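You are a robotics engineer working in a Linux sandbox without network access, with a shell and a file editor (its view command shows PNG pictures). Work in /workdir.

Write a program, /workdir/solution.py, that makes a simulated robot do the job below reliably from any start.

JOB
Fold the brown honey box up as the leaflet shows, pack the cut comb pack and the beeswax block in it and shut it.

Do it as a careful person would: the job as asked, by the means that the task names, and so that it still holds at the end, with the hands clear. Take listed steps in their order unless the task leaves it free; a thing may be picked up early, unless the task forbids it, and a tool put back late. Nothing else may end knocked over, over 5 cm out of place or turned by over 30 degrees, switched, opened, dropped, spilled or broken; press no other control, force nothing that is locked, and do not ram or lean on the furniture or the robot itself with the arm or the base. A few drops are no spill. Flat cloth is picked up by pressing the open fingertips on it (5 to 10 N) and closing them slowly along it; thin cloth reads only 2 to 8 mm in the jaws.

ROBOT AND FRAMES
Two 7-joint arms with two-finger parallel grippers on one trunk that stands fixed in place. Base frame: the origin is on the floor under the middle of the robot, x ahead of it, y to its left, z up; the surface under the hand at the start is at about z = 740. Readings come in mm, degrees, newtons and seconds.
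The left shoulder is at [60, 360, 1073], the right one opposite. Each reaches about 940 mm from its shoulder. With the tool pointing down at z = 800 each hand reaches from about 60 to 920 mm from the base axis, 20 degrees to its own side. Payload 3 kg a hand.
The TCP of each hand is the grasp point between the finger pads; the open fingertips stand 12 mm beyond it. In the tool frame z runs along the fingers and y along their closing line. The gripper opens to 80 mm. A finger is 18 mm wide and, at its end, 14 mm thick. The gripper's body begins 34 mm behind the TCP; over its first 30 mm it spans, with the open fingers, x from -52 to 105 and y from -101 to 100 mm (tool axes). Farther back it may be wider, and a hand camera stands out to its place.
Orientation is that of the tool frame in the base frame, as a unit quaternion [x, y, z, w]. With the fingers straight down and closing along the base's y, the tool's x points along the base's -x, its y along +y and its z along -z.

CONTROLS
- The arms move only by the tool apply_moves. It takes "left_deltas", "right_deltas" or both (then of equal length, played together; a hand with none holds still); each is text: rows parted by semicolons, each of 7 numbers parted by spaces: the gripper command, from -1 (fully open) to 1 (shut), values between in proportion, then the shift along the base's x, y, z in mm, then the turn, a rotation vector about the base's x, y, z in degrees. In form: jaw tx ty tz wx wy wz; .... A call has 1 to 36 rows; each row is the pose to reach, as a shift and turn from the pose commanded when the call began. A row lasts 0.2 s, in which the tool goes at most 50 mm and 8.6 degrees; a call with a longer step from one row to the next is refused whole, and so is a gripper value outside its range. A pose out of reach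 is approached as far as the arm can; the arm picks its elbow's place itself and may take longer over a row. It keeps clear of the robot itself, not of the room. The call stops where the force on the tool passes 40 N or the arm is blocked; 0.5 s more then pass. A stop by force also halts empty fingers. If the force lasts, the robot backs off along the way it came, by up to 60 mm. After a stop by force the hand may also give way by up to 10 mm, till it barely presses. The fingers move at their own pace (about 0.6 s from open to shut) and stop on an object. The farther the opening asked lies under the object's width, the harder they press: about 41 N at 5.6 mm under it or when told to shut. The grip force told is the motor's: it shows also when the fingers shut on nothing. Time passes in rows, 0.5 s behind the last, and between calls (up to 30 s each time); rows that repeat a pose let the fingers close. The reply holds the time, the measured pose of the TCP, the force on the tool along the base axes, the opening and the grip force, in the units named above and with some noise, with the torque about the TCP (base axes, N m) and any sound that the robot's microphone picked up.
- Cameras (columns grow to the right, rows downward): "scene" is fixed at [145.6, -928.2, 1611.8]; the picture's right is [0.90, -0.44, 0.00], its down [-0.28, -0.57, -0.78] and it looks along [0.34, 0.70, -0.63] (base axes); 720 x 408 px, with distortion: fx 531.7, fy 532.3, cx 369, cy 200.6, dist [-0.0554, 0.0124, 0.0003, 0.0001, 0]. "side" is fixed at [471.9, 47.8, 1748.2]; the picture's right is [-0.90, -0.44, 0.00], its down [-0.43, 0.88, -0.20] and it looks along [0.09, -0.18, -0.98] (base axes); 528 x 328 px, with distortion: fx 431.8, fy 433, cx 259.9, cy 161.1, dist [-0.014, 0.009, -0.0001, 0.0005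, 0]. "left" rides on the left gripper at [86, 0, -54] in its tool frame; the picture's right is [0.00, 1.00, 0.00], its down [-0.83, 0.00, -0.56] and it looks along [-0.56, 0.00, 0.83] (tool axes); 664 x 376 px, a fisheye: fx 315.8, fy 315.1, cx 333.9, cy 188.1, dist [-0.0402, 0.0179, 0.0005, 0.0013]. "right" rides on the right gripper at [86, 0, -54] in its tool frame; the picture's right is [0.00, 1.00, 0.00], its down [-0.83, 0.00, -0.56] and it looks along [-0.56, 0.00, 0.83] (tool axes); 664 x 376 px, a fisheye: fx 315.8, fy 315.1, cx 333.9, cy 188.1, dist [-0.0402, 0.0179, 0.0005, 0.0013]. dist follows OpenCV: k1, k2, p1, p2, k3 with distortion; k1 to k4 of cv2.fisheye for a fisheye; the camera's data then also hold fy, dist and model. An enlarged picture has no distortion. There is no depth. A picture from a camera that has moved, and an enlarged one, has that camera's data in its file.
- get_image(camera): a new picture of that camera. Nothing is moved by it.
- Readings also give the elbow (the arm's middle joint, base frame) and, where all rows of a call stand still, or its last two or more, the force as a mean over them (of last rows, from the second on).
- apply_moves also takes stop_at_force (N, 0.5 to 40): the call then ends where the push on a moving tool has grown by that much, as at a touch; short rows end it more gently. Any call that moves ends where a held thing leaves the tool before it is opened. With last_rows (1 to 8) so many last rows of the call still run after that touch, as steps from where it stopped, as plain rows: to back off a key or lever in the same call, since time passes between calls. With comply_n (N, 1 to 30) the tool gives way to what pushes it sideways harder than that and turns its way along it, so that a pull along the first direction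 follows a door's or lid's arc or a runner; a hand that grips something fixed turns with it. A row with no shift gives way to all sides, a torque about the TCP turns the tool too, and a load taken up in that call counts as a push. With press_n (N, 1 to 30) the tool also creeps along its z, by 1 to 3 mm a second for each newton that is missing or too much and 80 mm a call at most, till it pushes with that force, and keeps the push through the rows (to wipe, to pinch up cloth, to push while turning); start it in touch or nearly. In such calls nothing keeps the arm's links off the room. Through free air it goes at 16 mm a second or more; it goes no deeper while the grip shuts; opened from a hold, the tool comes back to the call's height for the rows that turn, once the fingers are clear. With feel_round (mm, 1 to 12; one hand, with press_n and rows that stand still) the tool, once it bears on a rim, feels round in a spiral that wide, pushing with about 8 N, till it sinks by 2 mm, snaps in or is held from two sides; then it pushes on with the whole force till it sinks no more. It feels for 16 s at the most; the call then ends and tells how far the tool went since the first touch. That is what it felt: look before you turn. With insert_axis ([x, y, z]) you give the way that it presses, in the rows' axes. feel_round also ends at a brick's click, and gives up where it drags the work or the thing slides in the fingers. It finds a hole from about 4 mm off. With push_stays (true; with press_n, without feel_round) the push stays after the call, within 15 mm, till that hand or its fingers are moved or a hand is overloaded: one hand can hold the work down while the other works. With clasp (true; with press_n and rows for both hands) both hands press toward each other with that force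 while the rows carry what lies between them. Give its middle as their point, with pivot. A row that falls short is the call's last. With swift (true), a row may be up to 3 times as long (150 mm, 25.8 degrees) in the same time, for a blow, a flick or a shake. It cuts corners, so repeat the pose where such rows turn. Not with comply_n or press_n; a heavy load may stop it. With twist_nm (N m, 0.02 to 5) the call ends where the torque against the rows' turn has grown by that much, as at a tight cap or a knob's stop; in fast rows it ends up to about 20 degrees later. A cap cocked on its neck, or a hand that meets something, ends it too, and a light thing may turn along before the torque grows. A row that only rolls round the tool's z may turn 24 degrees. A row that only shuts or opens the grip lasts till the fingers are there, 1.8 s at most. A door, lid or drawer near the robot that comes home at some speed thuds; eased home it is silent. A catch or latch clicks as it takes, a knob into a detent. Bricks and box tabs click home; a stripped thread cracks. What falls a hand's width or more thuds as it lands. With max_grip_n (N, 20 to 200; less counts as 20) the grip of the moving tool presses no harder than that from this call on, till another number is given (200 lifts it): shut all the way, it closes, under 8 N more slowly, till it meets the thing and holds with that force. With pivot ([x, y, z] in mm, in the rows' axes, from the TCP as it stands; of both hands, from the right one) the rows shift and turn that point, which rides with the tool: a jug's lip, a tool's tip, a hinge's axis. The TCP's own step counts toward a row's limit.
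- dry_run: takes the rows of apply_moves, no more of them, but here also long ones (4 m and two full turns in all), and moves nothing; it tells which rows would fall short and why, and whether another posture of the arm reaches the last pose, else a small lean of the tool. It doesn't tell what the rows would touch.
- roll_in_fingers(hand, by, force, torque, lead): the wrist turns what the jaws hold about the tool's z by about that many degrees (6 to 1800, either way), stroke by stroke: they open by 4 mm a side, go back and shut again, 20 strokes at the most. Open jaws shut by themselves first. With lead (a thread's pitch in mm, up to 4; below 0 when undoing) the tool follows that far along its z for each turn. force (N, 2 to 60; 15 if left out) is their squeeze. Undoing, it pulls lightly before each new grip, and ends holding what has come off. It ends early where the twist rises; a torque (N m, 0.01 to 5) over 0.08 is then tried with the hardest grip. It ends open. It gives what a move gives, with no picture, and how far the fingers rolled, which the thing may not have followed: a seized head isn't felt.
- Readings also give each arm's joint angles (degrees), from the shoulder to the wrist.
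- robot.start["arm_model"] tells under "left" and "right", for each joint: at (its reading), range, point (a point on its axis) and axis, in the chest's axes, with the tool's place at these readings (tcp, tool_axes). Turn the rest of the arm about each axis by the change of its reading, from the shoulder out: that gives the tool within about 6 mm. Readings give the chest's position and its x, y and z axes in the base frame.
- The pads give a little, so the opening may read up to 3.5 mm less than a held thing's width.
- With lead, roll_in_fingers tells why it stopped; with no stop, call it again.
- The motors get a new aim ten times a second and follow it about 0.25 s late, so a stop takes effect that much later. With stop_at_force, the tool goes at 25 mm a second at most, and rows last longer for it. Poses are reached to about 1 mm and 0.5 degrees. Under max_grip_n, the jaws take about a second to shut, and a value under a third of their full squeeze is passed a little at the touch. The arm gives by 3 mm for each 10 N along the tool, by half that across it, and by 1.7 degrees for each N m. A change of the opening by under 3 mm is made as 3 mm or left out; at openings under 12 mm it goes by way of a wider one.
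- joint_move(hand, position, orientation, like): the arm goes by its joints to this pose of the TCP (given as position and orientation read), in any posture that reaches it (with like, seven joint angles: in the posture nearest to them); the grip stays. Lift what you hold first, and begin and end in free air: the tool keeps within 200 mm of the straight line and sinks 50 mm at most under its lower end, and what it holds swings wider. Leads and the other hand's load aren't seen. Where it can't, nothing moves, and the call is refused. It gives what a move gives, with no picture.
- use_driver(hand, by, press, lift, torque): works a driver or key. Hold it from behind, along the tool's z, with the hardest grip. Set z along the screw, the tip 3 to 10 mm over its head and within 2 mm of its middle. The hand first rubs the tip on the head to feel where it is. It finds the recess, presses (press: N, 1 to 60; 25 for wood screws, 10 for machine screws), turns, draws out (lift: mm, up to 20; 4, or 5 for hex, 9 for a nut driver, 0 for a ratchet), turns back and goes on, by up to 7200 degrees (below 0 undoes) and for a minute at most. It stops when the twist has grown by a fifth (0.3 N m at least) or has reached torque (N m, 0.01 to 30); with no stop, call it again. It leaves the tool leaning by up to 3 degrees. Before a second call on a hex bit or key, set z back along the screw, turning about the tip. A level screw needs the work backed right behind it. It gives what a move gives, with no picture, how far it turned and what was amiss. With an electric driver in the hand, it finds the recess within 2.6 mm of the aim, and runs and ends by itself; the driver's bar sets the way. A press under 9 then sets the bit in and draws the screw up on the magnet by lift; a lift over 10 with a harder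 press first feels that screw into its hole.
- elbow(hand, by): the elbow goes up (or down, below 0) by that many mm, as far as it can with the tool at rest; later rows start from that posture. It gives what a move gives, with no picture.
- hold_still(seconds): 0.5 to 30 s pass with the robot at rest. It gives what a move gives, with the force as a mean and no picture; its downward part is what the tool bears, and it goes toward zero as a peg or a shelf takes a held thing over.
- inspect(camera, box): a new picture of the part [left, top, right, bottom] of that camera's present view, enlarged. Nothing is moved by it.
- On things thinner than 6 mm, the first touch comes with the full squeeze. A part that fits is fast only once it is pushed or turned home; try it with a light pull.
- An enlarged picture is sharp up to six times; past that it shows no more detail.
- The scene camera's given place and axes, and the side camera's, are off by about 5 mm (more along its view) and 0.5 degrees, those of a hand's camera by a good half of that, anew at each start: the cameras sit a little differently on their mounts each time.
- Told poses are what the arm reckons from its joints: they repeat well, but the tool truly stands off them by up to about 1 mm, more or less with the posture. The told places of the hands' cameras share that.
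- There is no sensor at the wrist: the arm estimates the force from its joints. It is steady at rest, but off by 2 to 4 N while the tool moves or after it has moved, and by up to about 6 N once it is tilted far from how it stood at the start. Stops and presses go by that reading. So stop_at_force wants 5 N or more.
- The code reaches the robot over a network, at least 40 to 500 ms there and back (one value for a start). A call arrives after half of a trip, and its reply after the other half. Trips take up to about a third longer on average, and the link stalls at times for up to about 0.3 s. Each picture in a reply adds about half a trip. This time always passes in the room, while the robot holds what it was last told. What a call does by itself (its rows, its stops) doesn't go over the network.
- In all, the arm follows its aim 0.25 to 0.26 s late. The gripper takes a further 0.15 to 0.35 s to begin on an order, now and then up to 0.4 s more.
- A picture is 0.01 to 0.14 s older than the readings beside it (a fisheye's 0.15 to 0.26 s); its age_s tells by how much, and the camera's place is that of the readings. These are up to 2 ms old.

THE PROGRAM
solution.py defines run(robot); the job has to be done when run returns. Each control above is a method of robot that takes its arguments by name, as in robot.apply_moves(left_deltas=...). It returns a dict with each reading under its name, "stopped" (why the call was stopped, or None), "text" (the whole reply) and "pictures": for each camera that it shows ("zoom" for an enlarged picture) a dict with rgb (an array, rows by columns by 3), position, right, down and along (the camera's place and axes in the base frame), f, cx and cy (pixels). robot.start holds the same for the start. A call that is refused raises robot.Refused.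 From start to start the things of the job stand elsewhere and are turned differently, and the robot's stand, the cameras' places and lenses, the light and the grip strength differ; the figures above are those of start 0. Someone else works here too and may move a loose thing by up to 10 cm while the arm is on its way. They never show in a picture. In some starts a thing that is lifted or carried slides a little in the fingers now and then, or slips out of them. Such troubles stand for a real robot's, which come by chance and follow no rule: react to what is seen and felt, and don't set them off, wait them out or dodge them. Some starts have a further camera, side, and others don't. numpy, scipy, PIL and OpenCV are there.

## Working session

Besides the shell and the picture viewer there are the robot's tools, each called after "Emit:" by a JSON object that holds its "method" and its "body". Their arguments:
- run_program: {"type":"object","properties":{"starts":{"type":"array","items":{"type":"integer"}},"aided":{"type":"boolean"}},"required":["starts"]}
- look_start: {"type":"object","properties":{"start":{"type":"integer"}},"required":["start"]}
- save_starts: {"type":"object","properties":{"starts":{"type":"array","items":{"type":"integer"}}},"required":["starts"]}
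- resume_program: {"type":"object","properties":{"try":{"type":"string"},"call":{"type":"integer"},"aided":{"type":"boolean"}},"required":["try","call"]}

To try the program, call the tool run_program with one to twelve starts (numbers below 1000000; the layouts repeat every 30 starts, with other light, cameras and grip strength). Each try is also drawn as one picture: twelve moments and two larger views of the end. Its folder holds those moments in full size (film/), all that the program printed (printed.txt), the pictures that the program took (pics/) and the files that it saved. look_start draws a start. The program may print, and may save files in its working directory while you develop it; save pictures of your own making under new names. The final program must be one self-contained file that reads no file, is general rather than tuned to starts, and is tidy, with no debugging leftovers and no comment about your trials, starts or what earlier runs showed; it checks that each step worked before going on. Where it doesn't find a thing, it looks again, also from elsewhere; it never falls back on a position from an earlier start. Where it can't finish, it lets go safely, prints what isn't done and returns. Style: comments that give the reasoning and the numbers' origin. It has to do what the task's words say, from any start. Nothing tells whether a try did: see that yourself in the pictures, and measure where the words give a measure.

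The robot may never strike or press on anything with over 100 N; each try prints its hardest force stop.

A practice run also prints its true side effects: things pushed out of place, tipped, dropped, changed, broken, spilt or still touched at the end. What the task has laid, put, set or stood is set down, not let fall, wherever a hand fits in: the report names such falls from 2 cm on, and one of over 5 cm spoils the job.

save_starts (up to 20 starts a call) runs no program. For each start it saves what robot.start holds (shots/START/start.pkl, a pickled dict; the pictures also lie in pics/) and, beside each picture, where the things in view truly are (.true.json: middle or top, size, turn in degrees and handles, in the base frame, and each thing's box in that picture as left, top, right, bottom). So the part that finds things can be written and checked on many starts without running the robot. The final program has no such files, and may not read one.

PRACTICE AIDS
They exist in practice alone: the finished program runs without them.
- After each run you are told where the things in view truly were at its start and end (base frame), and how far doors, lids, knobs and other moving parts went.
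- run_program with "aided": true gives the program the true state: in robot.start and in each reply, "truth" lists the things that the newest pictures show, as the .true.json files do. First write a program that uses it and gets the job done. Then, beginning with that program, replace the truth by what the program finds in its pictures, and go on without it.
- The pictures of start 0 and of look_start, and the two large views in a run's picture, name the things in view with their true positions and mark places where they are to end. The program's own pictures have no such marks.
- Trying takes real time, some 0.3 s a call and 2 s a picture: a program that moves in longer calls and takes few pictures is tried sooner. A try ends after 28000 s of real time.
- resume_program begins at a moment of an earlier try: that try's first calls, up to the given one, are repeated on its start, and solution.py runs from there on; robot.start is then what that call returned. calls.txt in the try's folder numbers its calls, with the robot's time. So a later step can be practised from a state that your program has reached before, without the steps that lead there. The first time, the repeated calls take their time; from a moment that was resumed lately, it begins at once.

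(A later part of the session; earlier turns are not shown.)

```bash
cd /workdir; cat src/a_core.py src/c_job.py
```

```text
"""Folds the honey box from its flat blank, packs the comb pack and the wax block in it and shuts it.

Lengths are in mm, angles in degrees, forces in N. Most places are given in the box's own frame: the
origin lies on the table under the middle of the bottom, Y runs towards the lid, X along the back wall.
A waypoint is (TCP position, tool rotation, finger gap), with a gap of None to leave the fingers alone.
"""
import itertools
import re

import cv2
import numpy as np
from scipy.optimize import brentq
from scipy.spatial.transform import Rotation

HANDS = ("left", "right")
OUTWARD = {"left": 1, "right": -1}
UP = np.array([0.0, 0.0, 1.0])
TABLE = 740.0       # height of the table top
TIP = 12.3          # the fingertips stand this far beyond the TCP
FINGER = 14.0       # thickness of a fingertip along the closing line
CORNER = 9.0        # half the width of a fingertip
GIVE = 0.3          # the arm yields this many mm per N along the tool, so depth sets a pressing force


class Trouble(Exception):
    """A step cannot go on as planned."""


def cs(angle):
    return np.array([np.cos(np.radians(angle)), np.sin(np.radians(angle))])


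def wrap(angle, period=360):
    return (angle + period / 2) % period - period / 2


def turn(axis, angle):
    """Rotation matrix about a unit axis."""
    return cv2.Rodrigues(np.asarray(axis, float) * np.radians(angle))[0]


def steps(first, last, step):
    """Values from just after first up to last, at most one step apart."""
    return np.linspace(first, last, int(abs(last - first) / step) + 2)[1:]


def shifted(waypoint, by, gap=None):
    return waypoint[0] + by, waypoint[1], gap


class Frame:
    """A place on the table and a turn about the vertical."""

    def __init__(self, x, y, yaw):
        self.origin = np.array([x, y, TABLE], float)
        self.yaw = yaw
        self.axes = turn(UP, yaw)

    def vector(self, x, y, z=0.0):
        return self.axes @ [x, y, z]

    def point(self, x, y, z=0.0):
        return self.origin + self.vector(x, y, z)

    def local(self, point):
        return (point - self.origin) @ self.axes

    def tool(self, azimuth, lean=0.0):
        """Fingers down, the hand camera towards azimuth, the wrist leaning towards the camera's side."""
        return self.axes @ turn(UP, azimuth) @ turn([0, 1, 0], lean) @ np.diag([1.0, -1.0, -1.0])

    def tip(self, x, y, z, azimuth, lean=0.0, gap=None, corner=0):
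        """Waypoint with the fingertips' middle at x, y, z; corner +1 or -1 puts their camera-side or far edge there."""
        rotation = self.tool(azimuth, lean)
        return self.point(x, y, z) - rotation @ [corner * CORNER, 0, TIP], rotation, gap


WORLD = Frame(0, 0, 0)


def easy_azimuth(hand, place):
    """The camera azimuth in the middle of the wrist's range (about 160 degrees either way) at that place."""
    return np.degrees(np.arctan2(place[1] - 360 * OUTWARD[hand], place[0] - 60)) + 135 * OUTWARD[hand]


def swing_between(hand, start, goal):
    """Splits the turn between two waypoints into a yaw that avoids the wrist's stop and a remaining rotation vector."""
    first, last = (easy_azimuth(hand, position) + wrap(np.degrees(np.arctan2(rotation[1, 0], rotation[0, 0]))
                                                       - easy_azimuth(hand, position))
                   for position, rotation, _ in (start, goal))
    return last - first, Rotation.from_matrix(turn(UP, first - last) @ goal[1] @ start[1].T).as_rotvec()


class Arms:
    """Moves the hands along waypoints and keeps the newest readings."""

    def __init__(self, robot):
        self.robot = robot
        self.readings = dict(robot.start)
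        self.clicks = 0     # how many have been heard so far
        self.aim = {hand: (*self.pose(hand), self.gap(hand)) for hand in HANDS}

    def pose(self, hand):
        return (np.array(self.readings[hand + "_position"], float),
                Rotation.from_quat(self.readings[hand + "_orientation"]).as_matrix())

    def gap(self, hand):
        return self.readings[hand + "_finger_gap"]

    def grip(self, hand):
        return self.readings[hand + "_finger_force"]

    def push(self, hand):
        """How hard the hand bears down."""
        return self.readings[hand + "_force"][2]

    def call(self, control, **arguments):
        try:
            reply = getattr(self.robot, control)(**arguments)
        except self.robot.Refused as refusal:
            raise Trouble(f"{control} was refused: {refusal}") from refusal
        self.readings.update(reply)
        self.clicks += sum(line.count("click") for line in reply["text"].splitlines() if line.startswith("heard"))
        return reply

    def wait(self, seconds):
        self.call("hold_still", seconds=seconds)

    def move(self, hand, *path, **options):
        self.move_both({hand: path}, **options)

    def move_both(self, paths, mm=40, deg=8, laden=False, **options):
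        """Plays equally long paths together, at most mm and deg per row (0.2 s)."""
        rows = {hand: [self.aim[hand]] for hand in paths}
        per_call = 36
        for goals in zip(*paths.values()):
            legs = [(rows[hand], rows[hand][-1], goal, *swing_between(hand, rows[hand][-1], goal))
                    for hand, goal in zip(paths, goals)]
            angle = max(np.hypot(yaw, np.degrees(np.linalg.norm(tilt))) for *_, yaw, tilt in legs)
            length = max(np.linalg.norm(goal[0] - start[0]) for _, start, goal, *_ in legs)
            count = int(np.ceil(max(1.0, angle / deg, length / mm) - 1e-6))
            if angle > 120:     # keeps each call's rotation vectors under half a turn
                per_call = 20
            for made, start, goal, yaw, tilt in legs:
                made += [(start[0] + t * (goal[0] - start[0]), turn(UP, t * yaw) @ cv2.Rodrigues(t * tilt)[0] @ start[1],
                          start[2] if goal[2] is None else goal[2]) for t in np.arange(1, count + 1) / count]
        total = len(next(iter(rows.values())))
        for first in range(1, total, per_call):
            self.send({hand: made[first:first + per_call] for hand, made in rows.items()}, laden, options)

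    def send(self, rows, laden, options):
        deltas = {}
        for hand, made in rows.items():
            position, rotation, _ = self.aim[hand]
            deltas[hand + "_deltas"] = "; ".join(
                " ".join(f"{value:.3f}" for value in (
                    np.clip(1 - gap / 40, -1, 1), *(p - position),
                    *Rotation.from_matrix(r @ rotation.T).as_rotvec(degrees=True)))
                for p, r, gap in made)
        reply = self.call("apply_moves", **deltas, **options)
        self.aim.update({hand: made[-1] for hand, made in rows.items()})
        intended = dict(self.aim)
        short = [line for line in reply["text"].splitlines() if "out of reach" in line]
        for hand in HANDS:      # after a stop or a row that fell short, the robot counts from where the hand really is
            if reply["stopped"] or any(line.startswith(hand) for line in short):
                self.read_aim(hand)
        slip = re.search(r"row (\d+).*left the tool", reply["stopped"] or "")
        if slip and not laden:      # card that yields between the fingers is reported like a dropped load
            for hand in set(HANDS) - set(rows):     # the stop also takes the pressure off the other hand
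                self.move(hand, intended[hand], mm=1.3)
            self.move_both({hand: made[int(slip[1]) - 1:] for hand, made in rows.items()}, **options)
        elif reply["stopped"] or short:
            raise Trouble(reply["stopped"] or short[0])

    def read_aim(self, hand):
        """Infers what the robot aims at from where the hand is and how far its load has made it yield."""
        position, rotation = self.pose(hand)
        force, axis = np.array(self.readings[hand + "_force"]), rotation[:, 2]
        if np.linalg.norm(force) > 8:       # less may be the estimate's own error
            position = position - GIVE / 2 * (force + (force @ axis) * axis)
        self.aim[hand] = position, rotation, self.aim[hand][2]

    def settle(self, hand):
        """For a hand at rest in free air: drops any difference between our aim and the robot's."""
        (position, rotation), aim = self.pose(hand), self.aim[hand]
        if np.linalg.norm(position - aim[0]) > 1.8 or Rotation.from_matrix(rotation @ aim[1].T).magnitude() > np.radians(0.8):
            self.aim[hand] = position, rotation, aim[2]


# ---------------------------------------------------------------------------------------------- seeing and checking

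REST = {hand: WORLD.tip(420, 450 * OUTWARD[hand], 230, 90 * OUTWARD[hand]) for hand in HANDS}     # out of the other's way
REST_JOINTS = [-6, -24, -9, 158, -5, 46, -100]      # either arm at rest with its elbow above the shoulder
LENS, GAZE = np.array([86.0, 0.0, -54.0]), np.array([-0.47, 0.0, 0.88])     # tool axes; GAZE passes clear of the fingers


def viewpoint(target, azimuth, distance, lean=0):
    rotation = WORLD.tool(azimuth, lean)
    return target - rotation @ (LENS + distance * GAZE), rotation, 80


class Bench:
    """The arms, their cameras and what is known about the box."""

    def __init__(self, robot):
        self.arms = Arms(robot)
        self.move, self.move_both, self.wait = self.arms.move, self.arms.move_both, self.arms.wait
        self.mounts = {hand: np.zeros(6) for hand in HANDS}
        self.state = dict.fromkeys(PLACE + CREASES, 0.0)
        self.holder = None              # the hand that pins the box
        self.packed = {}                # where in the box each of the goods lies
        self.near = self.far = None     # x of the table's near edge, and of the nearest thing standing behind
        self.work = None                # the frame in which the box is to lie while it is folded

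    @property
    def box(self):
        return frame_of(self.state)

    def view(self, hand, *path):
        """Takes a picture at the end of a path; a repeated last row lets the camera come to rest."""
        if path:
            self.move(hand, *path, path[-1])
            self.arms.settle(hand)
        return View(self.arms.call("get_image", camera=hand)["pictures"][hand], self.mounts[hand])

    def rest(self, *hands):
        """Takes hands from free air to their rest. Wide moves leave an elbow swung aside, where the other arm
        or a joint's end would later stop it, so the arm's posture is restored as well."""
        hands = [hand for hand in hands if np.linalg.norm(self.arms.aim[hand][0] - REST[hand][0]) > 5]
        if hands:
            self.move_both({hand: 2 * [REST[hand]] for hand in hands})
        if self.holder in hands:
            self.holder = None
        for hand in hands:
            self.arms.settle(hand)
            if np.abs(np.subtract(self.arms.readings[hand + "_joint angles"], REST_JOINTS)).max() > 20:
                position, rotation, _ = REST[hand]
                self.arms.call("joint_move", hand=hand, position=position.tolist(), like=REST_JOINTS,
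                               orientation=Rotation.from_matrix(rotation).as_quat().tolist())
                self.arms.aim[hand] = position, rotation, self.arms.aim[hand][2]
                self.arms.settle(hand)

    def overview(self, x=500, y=300):
        """Both halves of the table from above."""
        self.move_both({hand: 2 * [WORLD.tip(x, y * OUTWARD[hand], 300, 90 * OUTWARD[hand], -10, 80)] for hand in HANDS})
        return [self.view(hand) for hand in HANDS]

    def search(self, what, finder):
        """Looks over the whole table, from other places too, until finder(views) gives a result."""
        for x, y in ((500, 300), (420, 220), (600, 400)):
            views = self.overview(x, y)
            found = finder(views)
            if found is not None:
                return found, views
        raise Trouble(f"the {what} is not to be seen")

    def survey(self):
        """Finds the flat blank, calibrates both cameras on it and measures the free part of the table."""
        place, first_views = self.search("blank", find_blank)
        self.state.update(place)
        middle = self.box.point(0, MIDDLE)
        self.rest(*HANDS)
        seen = []
        for hand, first in zip(HANDS, first_views):
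            # Seen from three sides, a mount error shifts the blank three ways, which tells the two apart.
            views = [self.view(hand, viewpoint(middle, (90 + swing) * OUTWARD[hand], distance))
                     for swing, distance in ((-60, 340), (0, 280), (70, 340))] + [first]
            self.state, self.mounts[hand], agreeing = fit_box(
                views, self.state, {"x": 15, "y": 15, "yaw": 5}, self.mounts[hand])
            self.rest(hand)
            if agreeing < 0.7:
                raise Trouble("the pictures of the blank do not agree with each other")
            seen += views
        x, y = np.moveaxis(TABLE_GRID.xy, -1, 0)
        green = np.max([view.sample(view.table, TABLE_GRID.xy) for view in seen], axis=0) > 0.5
        solid = cv2.morphologyEx(green.astype(np.uint8), cv2.MORPH_OPEN, np.ones((11, 11)))     # drops the grass
        self.near = x[0, np.argmax(solid[np.abs(y[:, 0]) < 400].mean(0) > 0.4)]
        covered = ~green & (TABLE_GRID.paint([piece[:, :2] for piece in box_pieces(self.state)]) == 0)
        bulky = cv2.morphologyEx(covered.astype(np.uint8), cv2.MORPH_OPEN, np.ones((15, 15))) > 0      # drops the goods
        self.far = np.min(x[bulky & (x > self.near + 300) & (np.abs(y) < 220)], initial=900)
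        # The hands need 165 mm of table before the box's middle and 205 mm of air behind it.
        self.work = Frame(min(max(470, self.near + 165), self.far - 205), -45, 0)

    def match(self, views, loose):
        """Updates the state from the views, trying every angle for the loose creases. False if they don't fit it."""
        middle = self.box.point(0, MIDDLE)[:2]
        grid = Grid(middle - 360, middle + 360, 2)
        layers = [view.card - view.table for view in views]
        spread = {"x": 15, "y": 15, "yaw": 5,
                  **{name: 10 if name in loose else 4 if abs(self.state[name]) > 4 else 0.5 for name in CREASES}}
        slide = [{name: step * np.arange(-8, 9)} for step in (14, 4, 2) for name in PLACE if name != "yaw" or step < 9]
        best, most = None, 0.6
        for moves in ([], slide):   # the second round follows a box that has been moved
            state = climb(views, layers, grid, box_pieces, self.state, moves)
            for _ in range(2):      # the angles tell best once the place is right
                sweep = [{name: np.arange(-20 if "ear" in name else 0, 130, 4) - state[name]} for name in loose]
                if "lid" in loose:      # either of these creases can stand in for the other, so they are tried together
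                    sweep = [{name: np.arange(0, 100, 6) - state[name] for name in ("back wall", "lid")}] + sweep
                state, _, agreeing = fit_box(views, climb(views, layers, grid, box_pieces, state, sweep), spread)
            if agreeing > most:
                best, most = state, agreeing
            if most > 0.85:
                break
        self.state = best or self.state
        return best is not None

    def look(self, hand, viewpoints, *loose):
        """Measures the box from some viewpoints; failing that, from higher up."""
        if self.match([self.view(hand, waypoint) for waypoint in viewpoints], loose):
            return
        self.withdraw()
        self.search("box", lambda views: self.match(views, loose) or None)
        self.rest(*HANDS)

    def look_over(self, hand, y, *loose):
        """Measures the box from above. Two opposite views cancel what is left of the camera's mount error."""
        self.rest(*HANDS)
        self.look(hand, [viewpoint(self.box.point(0, y), self.box.yaw + azimuth * OUTWARD[hand], 300, -12)
                         for azimuth in (0, 180)], *loose)
        self.rest(hand)

    def withdraw(self):
        """Takes both hands to rest. The one that pins the box leaves last, so that the box cannot come along."""
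        waiting = sorted(HANDS, key=lambda hand: hand == self.holder)
        for _ in range(6):
            hand = waiting.pop(0)
            try:
                self.draw_out(hand)
            except Trouble:     # the other hand may be in the way
                waiting.append(hand)
            if not waiting:
                return
        raise Trouble("a hand is caught")

    def draw_out(self, hand):
        """Eases the fingers and backs the hand out along its own axis."""
        position, rotation = self.arms.pose(hand)
        gap = self.arms.gap(hand)
        if position[2] < TABLE + 170:
            here, axis = (position, rotation, None), rotation[:, 2]
            self.move(hand, shifted(here, -3 * axis), shifted(here, -4 * axis, min(80, gap + 25) if gap > 1 else 0),
                      *(shifted(here, -back * axis) for back in (5, 6, 15, 70)), mm=6, max_grip_n=200)
            self.move(hand, shifted(self.arms.aim[hand], 80 * UP))
        self.rest(hand)

    def repeat(self, goal, done, act, recheck, tries=3):
        """Acts until done() holds. An attempt that is cut short is followed by a retreat and by recheck()."""
        for _ in range(tries):
            if done():
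                return
            try:
                act()
            except Trouble as trouble:
                print(f"{goal}: {trouble}")
                self.withdraw()
                recheck()
        if not done():
            raise Trouble(f"no success with {goal}")

    def hold_down(self, hand, y):
        """The fingertips pin the card to the table with about 20 N. They land slowly, as the table is hard."""
        self.holder, azimuth = hand, 90 * OUTWARD[hand]
        self.move(hand, *(self.box.tip(0, y, z, azimuth, gap=80) for z in (70, 6)))
        self.move(hand, self.box.tip(0, y, CARD - 28 * GIVE, azimuth), mm=1.3)

    def lift_off(self, hand, height=70):
        self.move(hand, shifted(self.arms.aim[hand], height * UP))
        self.rest(hand)


# ---------------------------------------------------------------------------------------------- moving the goods

PARK_Y = -400       # the goods wait here, beyond the right hand's lowest moves and short of the table's end
GRIP_Z = 9.0        # fingertip height when gripping the goods: clear of the blank, 8 to 11 mm of pad on their sides


class Porter(Bench):
    """Finds, grips, carries and sets down the comb pack and the wax block."""

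    def locate(self, name):
        return self.search(name, lambda views: find_block(name, views))[0]

    def grasp(self, hand, name, place):
        """Grips one of the goods last seen at place, following it if it is moved meanwhile."""
        width, height = GOODS[name][1:]
        for _ in range(5):
            easy = easy_azimuth(hand, place.origin)
            place = Frame(*place.origin[:2], easy + wrap(place.yaw - easy, 180))
            above = np.linalg.norm(self.arms.pose(hand)[0][:2] - place.origin[:2]) < 30
            path = [place.tip(0, 0, z, 0, gap=80) for z in ([height + 12] if above else [130, height + 12])]
            found = find_block(name, [self.view(hand, *path)]) or find_block(name, [self.view(hand, place.tip(0, 0, 200, 0))])
            if found is None:
                break
            place, last = Frame(*found.origin[:2], place.yaw + wrap(found.yaw - place.yaw, 180)), place
            if np.linalg.norm(place.origin - last.origin) > 12 or abs(place.yaw - last.yaw) > 10:
                continue
            self.move(hand, place.tip(0, 0, height + 8, 0))
            self.move(hand, place.tip(0, 0, GRIP_Z, 0), mm=2, stop_at_force=10)
            self.move(hand, place.tip(0, 0, GRIP_Z, 0, gap=0), max_grip_n=20)
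            if abs(self.arms.gap(hand) - width) < 4:
                return place
            self.move(hand, place.tip(0, 0, GRIP_Z, 0, gap=80), place.tip(0, 0, GRIP_Z, 0), place.tip(0, 0, 60, 0))
        raise Trouble(f"no grip on the {name}")

    def carry(self, hand, name, *path, mm=30):
        """Moves with one of the goods in the hand. If the move is cut short, it is lowered before the hand lets go."""
        def held():
            return self.arms.gap(hand) > GOODS[name][1] - 6

        try:
            self.move(hand, *path, mm=mm, laden=True)
        except Trouble:
            if held():
                above = self.arms.pose(hand)[0][2] - TIP - TABLE - GRIP_Z
                self.move(hand, shifted(self.arms.aim[hand], -above * UP), mm=2, stop_at_force=6)
            raise
        if not held():
            raise Trouble(f"the {name} has slipped out")

    def bring(self, hand, name, place, to, yaw=None):
        """Carries one of the goods to a spot on the table, low enough for a slip to do no harm."""
        self.rest(*set(HANDS) - {hand})
        place = self.grasp(hand, name, place)
        goal = Frame(*to, place.yaw if yaw is None else yaw)
        halfway = Frame(to[0], max(to[1], PARK_Y + 110), goal.yaw)    # enters the parking row square, past the neighbour
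        self.carry(hand, name, *(frame.tip(0, 0, GRIP_Z + 12, 0) for frame in (place, halfway, goal)),
                   goal.tip(0, 0, GRIP_Z + 5, 0))
        self.move(hand, goal.tip(0, 0, GRIP_Z, 0), mm=1.5)
        self.move(hand, goal.tip(0, 0, GRIP_Z, 0, gap=80), max_grip_n=200)
        return find_block(name, [self.view(hand, goal.tip(0, 0, 130, 0))])

    def handover_spot(self):
        """A free spot on the table that both hands reach well."""
        x, y = np.moveaxis(TABLE_GRID.xy, -1, 0)
        taken = TABLE_GRID.paint([piece[:, :2] for piece in box_pieces(self.state)])
        room = cv2.distanceTransform(1 - taken, cv2.DIST_L2, 5) * TABLE_GRID.cell
        room = np.min([room, x - self.near - 20, self.far - 70 - x, np.full(x.shape, 60)], axis=0)
        reach = np.hypot(x - 60, np.abs(y) + 360)
        return TABLE_GRID.xy.reshape(-1, 2)[np.argmax(room - np.abs(reach - 520) / 20)]

    def park(self, name, x):
        """Puts one of the goods on the right, from where the right hand can later pack it without passing the lid."""
        place = self.locate(name)
        within_reach = False

        def act():
            nonlocal place, within_reach
            if within_reach or place.origin[1] < 60:
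                place = self.bring("right", name, place, (x, PARK_Y), -90) or self.locate(name)
            else:
                place = self.bring("left", name, place, self.handover_spot()) or self.locate(name)
                within_reach = True

        def recheck():
            nonlocal place, within_reach
            place, within_reach = self.locate(name), False

        self.repeat(f"setting the {name} aside", lambda: np.linalg.norm(place.origin[:2] - [x, PARK_Y]) < 25,
                    act, recheck, tries=6)
        return place
```

```bash
cd /workdir; cat src/d_fold.py
```

```text
# ---------------------------------------------------------------------------------------------- folding

def spring_back(angle):
    """Where a crease comes to rest after it was held at an angle for some seconds (measured on this card)."""
    return 0.6 * (angle - 14) + 5


class Crease:
    """A crease lying on the table, and the hand poses that curl the panel beyond it up.

    No finger gets under flat card. So the inner finger pins the card some way back from the crease, the outer
    pad grips the panel's cut edge by friction, and the hand rolls about the inner finger while it closes."""

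    def __init__(self, box, x, y, outward, azimuth, width):
        self.hinge, self.outward, self.width = box.point(x, y), box.vector(*outward), width
        self.upright = box.tool(azimuth)
        # Seen from well behind the crease, each degree moves the panel's edge by most of a millimetre.
        self.lookout = viewpoint(self.hinge - 140 * self.outward, box.yaw + azimuth, 260, -5)

    def tips(self, out, z, gap):
        """Upright hand with the outer pad that far out from the crease."""
        return self.hinge + (out - gap / 2) * self.outward + (z + TIP) * UP, self.upright, gap

    def pose(self, roll, gap, back, z, asked=None):
        """Hand rolled about the inner fingertip's outer edge, which stands back from the crease at height z."""
        rolled = turn(np.cross(self.outward, UP), roll)
        pivot = self.hinge - back * self.outward + z * UP
        return (pivot + rolled @ ((FINGER + gap / 2) * self.outward + TIP * UP), rolled @ self.upright,
                gap if asked is None else asked)

    def gap_at(self, angle, roll, back):
        """The opening at which the outer pad just touches the panel's edge."""
        return np.dot([self.width, CARD / 2], cs(angle - roll)) + back * cs(roll)[0] - FINGER

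    def curl(self, first, last, back, most_roll):
        """(angle, roll, gap) along a stroke. The edge keeps its spot on the pad until the roll reaches its limit,
        then slides up it; once the panel has passed the finger's direction, the fingertip pushes on its face."""
        spot = max(self.width * cs(first)[1] - 1, 0)
        for angle in steps(first, last, 3):
            if angle > 90 + most_roll:
                cos, sin = cs(angle)
                radius = back * cs(most_roll)[1]
                x, z = back + radius * cos + CARD / 2 * sin, radius * sin - CARD / 2 * (cos + 1)
                yield angle, np.degrees(np.arctan2(z, x)), np.hypot(x, z) - FINGER
            else:
                roll = most_roll if angle >= 100 else min(most_roll, brentq(
                    lambda r: self.width * cs(angle - r)[1] - back * cs(r)[1] - spot, -20, 60))
                yield angle, roll, self.gap_at(angle, roll, back)


PIN_Z = -8.0    # aimed height of the pinning finger: 11 mm under the card's top, which gives 20 to 25 N


class Folder(Porter):
    """The folds of the leaflet."""

    def bite(self, hand, crease, angle, back):
        """Pins the card and squeezes the panel's edge with 10 to 20 N. Returns the opening asked and the roll."""
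        gap = crease.gap_at(angle, 0, back)
        # The outer tip skims the table, the inner one hovers, and the pad nudges the card into line.
        # Fingers that slide while they press would set off the force stop.
        skim = -np.degrees(6.5 / (gap + 2 * FINGER))
        self.move(hand, crease.tips(45, 110, gap), *(crease.pose(skim, gap, back - 5, z) for z in (50, 12)))
        self.move(hand, crease.pose(skim, gap, back - 5, 5.3), mm=1.2)
        crease.hinge = crease.hinge - 3.5 * crease.outward
        self.move(hand, crease.pose(skim, gap, back, 5.3), mm=1.5)
        roll = -np.degrees(1.45 / gap) if angle < 4 else 0.4       # keeps the pad down past a flat edge
        self.move(hand, crease.pose(roll, gap, back, 0.5), crease.pose(roll, gap, back, PIN_Z + 2), mm=1.5)
        crease.hinge = crease.hinge + np.clip((self.arms.push(hand) - 18) * GIVE, -2, 3) * UP
        self.move(hand, crease.pose(roll, gap, back, PIN_Z), mm=1.5)
        for asked in gap - 3.1 * np.arange(1, 4):       # the jaws' least step; a longer one tears the pinning finger loose
            self.move(hand, crease.pose(roll, gap, back, PIN_Z, asked), max_grip_n=20)
            if self.arms.grip(hand) > 8:
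                break
        return asked, roll

    def stroke(self, hand, crease, angle, last, back, most_roll, hold=3):
        """Curls a panel from its present angle up to last, holds it there and lets it spring back."""
        if angle < 60:
            asked, first_roll = self.bite(hand, crease, angle, back)
        else:   # a standing panel is simply pushed over
            self.move(hand, crease.tips(40, 110, 70), crease.pose(0, 70, back, 70),
                      *(crease.pose(20, 62, back, z) for z in (20, 6)))
            self.move(hand, crease.pose(20, 62, back, -5), mm=1.5)
            asked, first_roll, angle = 62, 0, min(angle, 80)
        path = list(crease.curl(angle, last, back, most_roll))
        forth = []
        for reached, roll, gap in path:
            wanted = gap - np.interp(reached, [40, 90], [5.5, 1.5])     # less squeeze once the edge has to slide
            z = PIN_Z - np.interp(roll, [0, 6], [0, 1.5]) + np.interp(reached, [30, 60], [0, 2.5])
            forth.append(crease.pose(roll + first_roll * np.clip(1 - roll / 5, 0, 1), gap, back, z,
                                     asked if reached < 25 and gap > path[0][2] - 1.5 else min(asked, wanted)))
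        self.move(hand, *forth)
        self.wait(hold)
        if last > 90:   # let go while bent this far, the panel would fling the whole card along
            self.move(hand, *(crease.pose(max(roll, 20), gap, back, -5)
                              for reached, roll, gap in path[::-2] if reached > spring_back(last) - 8))
        end = self.arms.aim[hand]
        self.move(hand, shifted(end, 18 * UP), mm=3, max_grip_n=200)
        self.move(hand, shifted(end, 50 * UP + 12 * crease.outward, 80), crease.tips(45, 110, 80))

    # Step 2: the sides.

    def side_crease(self, sign, azimuth):
        return Crease(self.box, sign * HALF_X, 0, (sign, 0), azimuth, WALL)

    def lift_side(self, sign, azimuth=-90):
        """Curls a side up until its edge stands above the pads, so that the fingers can close on it."""
        name = SIDE_NAMES[sign] + " side"

        def recheck():
            self.look("right", [self.side_crease(sign, azimuth).lookout], name)

        def act():
            # From flat the pad holds only the edge's lowest millimetres, so a short stroke comes first.
            last, back, hold = (32, 30, 0.5) if self.state[name] < 6 else (75, 44, 3)
            self.stroke("right", self.side_crease(sign, azimuth), self.state[name], last, back, 31, hold)
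            self.state[name] = spring_back(last)
            recheck()

        recheck()
        self.fold(f"lifting the {name}", lambda: self.state[name] > 32, act, recheck, tries=9)

    def slide(self, sign, azimuth, places=()):
        """Shuts the fingers on a raised side, which sets it upright, and slides the box by it through some places."""
        name = SIDE_NAMES[sign] + " side"
        crease = self.side_crease(sign, azimuth)
        low = 3.8 if self.state[name] < 70 else 10      # the outer finger has to get under a side that still leans
        self.move("right", crease.tips(42, 100, 80), crease.tips(42, low + 5, 80))
        self.move("right", crease.tips(42, low, 80), mm=1.5)
        self.move("right", *2 * [crease.tips(2, low, 0)], max_grip_n=20)
        if not 1.5 < self.arms.gap("right") < 6:
            raise Trouble("the side is not between the fingers")
        self.move("right", crease.tips(2, low + 3, 0), mm=1.5)      # so that the inner finger does not drag the card on opening
        if places:
            self.move("right", *(place.tip(sign * (HALF_X + 2), 0, low + 3, azimuth) for place in places), mm=25, laden=True)
            self.state.update(x=places[-1].origin[0], y=places[-1].origin[1], yaw=places[-1].yaw)
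        self.move("right", shifted(self.arms.aim["right"], 0, gap=80), max_grip_n=200)
        self.move("right", shifted(self.arms.aim["right"], 90 * UP))
        self.state[name] = max(self.state[name], spring_back(90))
        self.look("right", [self.side_crease(sign, azimuth).lookout], name)

    def in_place(self, distance, angle):
        return np.linalg.norm(self.box.origin - self.work.origin) < distance and abs(wrap(self.box.yaw)) < angle

    def bring_blank(self):
        """Raises one side and slides the blank by it to the work place, lid to the left."""
        sign = min((1, -1), key=lambda s: self.box.point(s * HALF_X, 0) @ [1, 0.3, 0])    # away from the leaflet
        name = SIDE_NAMES[sign] + " side"

        def grip_azimuth():
            # A turn beyond the wrist's range begins with the hand the other way round and takes two grips.
            return -90 if -125 < wrap(self.box.yaw) < 105 else 90 - 360 * (wrap(self.box.yaw) > 0)

        def act():
            azimuth = grip_azimuth()
            self.lift_side(sign, azimuth)
            yaw, middle = wrap(self.box.yaw), self.box.point(0, MIDDLE)[:2]
            last_yaw = 0 if azimuth == -90 else yaw - 75 * np.sign(yaw)
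            end = self.work.point(0, MIDDLE)[:2]
            swing_x = min(end[0], self.far - SWEEP - 25) if abs(yaw) > 10 else end[0]
            stations = [(min(swing_x, middle[0]), middle[1], yaw), (swing_x, end[1], yaw),
                        *((swing_x, end[1], angle) for angle in steps(yaw, last_yaw, 6))]
            if last_yaw == 0:
                stations.append((*end, 0))
            self.slide(sign, azimuth, [Frame(*Frame(*station).point(0, -MIDDLE)[:2], station[2]) for station in stations])

        self.rest(*HANDS)
        self.repeat("bringing the blank to the work place", lambda: self.in_place(20, 6), act,
                    lambda: self.look("right", [self.side_crease(sign, grip_azimuth()).lookout], name), tries=5)

    def keep_in_place(self):
        """Every fold nudges the box. Once it has strayed, it is slid back by a standing side. True if that was done."""
        standing = [sign for sign, side in SIDE_NAMES.items() if self.state[side + " side"] > 70]
        if not standing or self.in_place(25, 8):
            return False
        self.rest(*HANDS)
        self.slide(standing[0], -90, [self.work])
        self.rest("right")
        return True

    def fold(self, goal, done, act, recheck, tries):
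        """Repeats a fold until it is done, each time with the box at the work place."""
        def attempt():
            if self.keep_in_place():
                recheck()
            act()

        self.repeat(goal, done, attempt, recheck, tries)

    def fold_sides(self):
        for sign in sorted(SIDE_NAMES, key=lambda s: -self.state[SIDE_NAMES[s] + " side"]):     # the raised one first
            self.fold_side(sign)

    def fold_side(self, sign):
        """Bends a side far over the bottom, so that it springs back to upright."""
        name = SIDE_NAMES[sign] + " side"
        last = 160

        def act():
            nonlocal last
            if self.state[name] < 45:
                self.lift_side(sign)
                self.slide(sign, -90)
            crease = self.side_crease(sign, -90)

            def pushing(angle):     # the fingertip on the side's outer face, 35 mm from the crease
                cos, sin = cs(angle)
                return crease.tips(35 * cos + CARD / 2 * sin, 35 * sin + CARD / 2 * (1 - cos), 60)

            self.move("right", crease.tips(42, 100, 60))
            self.hold_down("left", 150)
            self.move("right", crease.tips(42, 12, 60))
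            self.move("right", *(crease.tips(out, z, 60) for out, z in ((28, 20), (15, 29), (2, 35))),
                      *map(pushing, steps(90, last, 4)), mm=5)
            self.wait(5)
            self.move("right", *map(pushing, steps(last, 85, 10)), crease.tips(20, 35, 60), crease.tips(20, 70, 60), mm=8)
            self.lift_off("left")
            self.state[name] = 88
            for ear in ("front ear", "back ear"):   # they meet the flat walls and are bent back a little
                self.state[f"{SIDE_NAMES[sign]} {ear}"] = -10
            self.look_over("right", 10, name)
            last = min(172, last + (90 - self.state[name]) / 0.6)

        self.rest(*HANDS)
        self.fold(f"folding the {name}", lambda: self.state[name] > 84, act, lambda: self.look_over("right", 10, name), tries=5)

    # Step 3: the ears.

    def fold_ears(self, end):
        """Sweeps both ears of one end (-1 front, 1 back) in to 145 degrees, while the other hand pins the other end."""
        hand, holder, length, part = ("right", "left", 56, "front ear") if end < 0 else ("left", "right", 49, "back ear")
        names = {sign: f"{side} {part}" for sign, side in SIDE_NAMES.items()}
        swept = set()

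        def folded(name):   # an ear over flat card hardly shows, so the picture alone does not count
            return name in swept and self.state[name] > 65

        def pushing(sign, angle):
            cos, sin = cs(angle)
            if angle <= 90:
                # With the pad's corner, low down: a push high up would tip the side and wedge the ear on the card.
                radius = length - 20
                x, z, gap = 77 - radius * sin + CARD / 2 * cos - 22, 7, 44
            else:   # with the back of the shut fingers, which are 20 mm thick at the ear's top
                radius = length - np.interp(angle, [91, 120], [28, 16])
                x, z, gap = np.interp(angle, [90, 150], [79, 82]) - radius * sin + CARD / 2 * cos - 20, 16, 0
            y = EAR_Y + radius * cos + CARD / 2 * sin + CORNER + 0.5
            return self.box.tip(sign * x, end * y, z, 90 * OUTWARD[hand], gap=gap)

        def recheck():
            self.look_over(hand, 10 * end, *names.values())

        def act():
            self.move(hand, self.box.tip(0, end * 100, 120, 90 * OUTWARD[hand], gap=44))
            self.hold_down(holder, -end * 130)
            for sign, name in names.items():
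                if folded(name):
                    continue
                first = min(self.state[name], -10) - 22
                self.move(hand, *(shifted(pushing(sign, first), z * UP, 44) for z in (60, 4)), mm=25)
                self.move(hand, *(pushing(sign, angle) for angle in (first, *steps(first, 90, 15), 91, 105, 120, 132, 145)), mm=5)
                self.wait(4)
                # Back along the arc: rising with the ear still pressing on them, the fingers would pull the side open.
                clear = shifted(pushing(sign, 91), self.box.vector(0, end * 9))
                self.move(hand, *(pushing(sign, angle) for angle in (132, 120, 105)), clear, shifted(clear, 50 * UP), mm=10)
                self.state[name] = spring_back(145)
                swept.add(name)
            self.lift_off(holder)
            recheck()

        recheck()
        self.fold(f"folding the {part}s", lambda: all(map(folded, names.values())), act, recheck, tries=4)

    # Steps 4 and 5: the double front wall.

    def lift_front_edge(self):
        """Raises the far end of the front wall for a finger to get under. The pinning finger stands between the ears."""
        def crease():
            return Crease(self.box, 0, ROLL_Y, (0, -1), -180, 45)

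        def recheck():
            self.look("right", [crease().lookout], "inner wall")

        def act():
            angle = self.state["inner wall"]
            self.stroke("right", crease(), angle if angle > 4 else 0, 60, 38, 31)
            self.state["inner wall"] = spring_back(55)
            recheck()

        recheck()
        self.fold("lifting the front edge", lambda: self.state["inner wall"] > 20, act, recheck, tries=7)

    def raise_front(self):
        """Gets under the front edge with the shut fingers and sweeps the wall up and its end over the ears.

        The fingers go in low, close to the double crease; pushed near its edge, the inner wall would give instead."""
        box = self.box

        def pushing(y, z, lean):
            return box.tip(0, y, z, -90, lean, 0, corner=-1)

        self.move("right", pushing(-170, 90, 10), pushing(-170, 14, 20), mm=25)
        self.holder = "left"
        self.move("left", *(box.tip(0, 39, z, 90, 18, 50) for z in (80, 13)), mm=25)   # both lean, or the wrists would meet
        self.move("left", box.tip(0, 39, -3, 90, 18), mm=1.3)
        self.move("right", *(pushing(*step) for step in (
            (-155, 11, 22), (-141, 12, 24), (-129, 17, 26), (-119, 26, 30), (-108, 38, 30), (-88, 55, 28), (-62, 64, 25),
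            (-42, 63, 26), (-29, 57, 26), (-22, 48, 26))), mm=5)
        self.wait(6)
        self.move("right", pushing(-35, 70, 20), pushing(-80, 90, 20), pushing(-120, 100, 10), mm=8)
        self.lift_off("left", 85)
        self.state.update({"front wall": 60, "wall top": 26, "inner wall": 28})

    def lock_front(self):
        """Rolls the inner wall down between the fingers and presses its tabs into the slots."""
        box = self.box

        def pinch(y, z, tilt, gap, asked=None, lean=0):
            # y and z place the lower edge of the pad inside the box; tilt leans the hand back over the outer one.
            rotation = turn(box.vector(1, 0), tilt) @ box.tool(-180, lean)
            middle = box.point(0, *([y, z] - gap / 2 * cs(tilt)))
            return middle - TIP * rotation[:, 2], rotation, gap if asked is None else asked

        self.move("right", pinch(-110, 130, 0, 40))
        self.hold_down("left", 160)
        # The outer pad goes low and stands the wall up before the inner one turns the wall's end down over the ears.
        self.move("right", pinch(-105, 64, 40, 40))
        self.move("right", *(pinch(*step) for step in ((-70, 64, 40, 40), (-50, 63, 40, 40), (-35, 61, 40, 40))), mm=4)
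        for step in ((-29, 56, 29, 40), (-26, 49, 20, 40), (-25, 42, 17, 40), (-26, 33, 13, 40), (-30, 25, 8, 34),
                     (-36, 19, 5, 28), (-45, 14, 2, 19), (-50, 17, 0, 13)):
            self.move("right", pinch(*step), mm=3)
        self.state.update({"front wall": 90, "wall top": 82, "inner wall": 98})
        # Leaning sideways brings the palm onto the wall's top, while the pads keep the tabs over their slots.
        self.move("right", pinch(-50, 17, 0, 13, lean=-20), deg=4)
        for z in (12, 10, 8, 6):
            self.move("right", pinch(-50, z, 0, 13, lean=-20), mm=1)
            if self.arms.push("right") > 12:
                break
        position, rotation, _ = pinch(-53.3, z, 0, 9.5, lean=-20)
        self.move("right", (position, rotation, 0), max_grip_n=20)
        # The pads' friction would take up a straight push. Rolling about them levers the palm down instead.
        for roll in range(2, 22, 2):
            position = position + np.clip((self.arms.push("right") - 21) * GIVE, -0.7, 2) * UP
            self.move("right", (position, turn(box.vector(0, 1), roll) @ rotation, 0), deg=1)
            if self.arms.clicks >= 2:   # takes the strain off first, or the box jumps when the pads let go
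                self.move("right", (position + 2 * UP, turn(box.vector(0, 1), max(roll - 6, 0)) @ rotation, 0), deg=1)
                break
        self.move("right", shifted(self.arms.aim["right"], 0, gap=20), max_grip_n=200)
        self.move("right", pinch(-43, 27, 0, 30, lean=-30), pinch(-43, 90, 0, 30), mm=10)
        self.lift_off("left")

    def seat_front(self):
        """The tabs click about 1 mm before they are fully down. The fingertips press them home, one over each."""
        def pressing(z):
            return self.box.tip(0, -57, z, -90, gap=68)

        self.move("right", pressing(110), pressing(51))
        for z in (38, 36, 34.5, 33.5):      # arm and card together give 1 mm for every 2.3 N
            self.move("right", pressing(z), mm=1)
            if self.arms.push("right") > 27:
                break
        self.wait(2)
        self.move("right", pressing(52), mm=3)
        self.lift_off("right")
        self.state.update({"wall top": 87, "inner wall": 92})

    def fold_front(self):
        seated = False

        def locked():   # each of the two tabs clicks as it takes
            return self.arms.clicks >= 2 and self.state["front wall"] > 84

        def recheck():
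            self.look_over("right", -20, "front wall")
            if self.state["front wall"] < 80 and self.state["wall top"] > 60:   # the wall has unrolled again
                self.state.update({"wall top": 35, "inner wall": 65})
                recheck()

        def act():
            nonlocal seated
            if locked():
                self.seat_front()
                seated = True
            elif self.state["front wall"] < 40:
                self.raise_front()
            else:
                self.lock_front()
            recheck()

        self.lift_front_edge()
        recheck()
        self.arms.clicks = 0
        self.fold("locking the front wall", lambda: seated and locked(), act, recheck, tries=9)

    # Step 7: the lid's wings and flap.

    def fold_lid_part(self, name):
        """Creases a wing or the flap, with the lid lying on the table.

        A wing must come to rest about square to enter the box. The flap must rest well short of square, at about
        73 degrees, so that it bears on the front wall and holds the lid down."""
        least, last, most = (57, 124, 124) if name == "flap" else (86, 155, 164)

        def crease():
            if name == "flap":
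                return Crease(self.box, 0, FLAP_Y, (0, 1), 180, 34)
            sign = 1 if name == "right wing" else -1
            return Crease(self.box, sign * WING_X, 172, (sign, 0), 90, 35)

        def recheck():
            self.look("left", [crease().lookout], name)

        def act():
            nonlocal last
            angle = self.state[name]
            if angle < 12:
                self.stroke("left", crease(), angle if angle > 5 else 0, 42, 34, 30, 0.5)
                self.state[name] = spring_back(42)
                recheck()
                return
            # On the wings the hand stays close and flat, or its body would push the other wing down.
            self.stroke("left", crease(), angle, last, *((52, 30) if name == "flap" else (46, 26)), hold=4)
            self.state[name] = spring_back(last + 4)
            last = most
            recheck()

        recheck()
        self.fold(f"folding the {name}", lambda: self.state[name] > least, act, recheck, tries=9)
```

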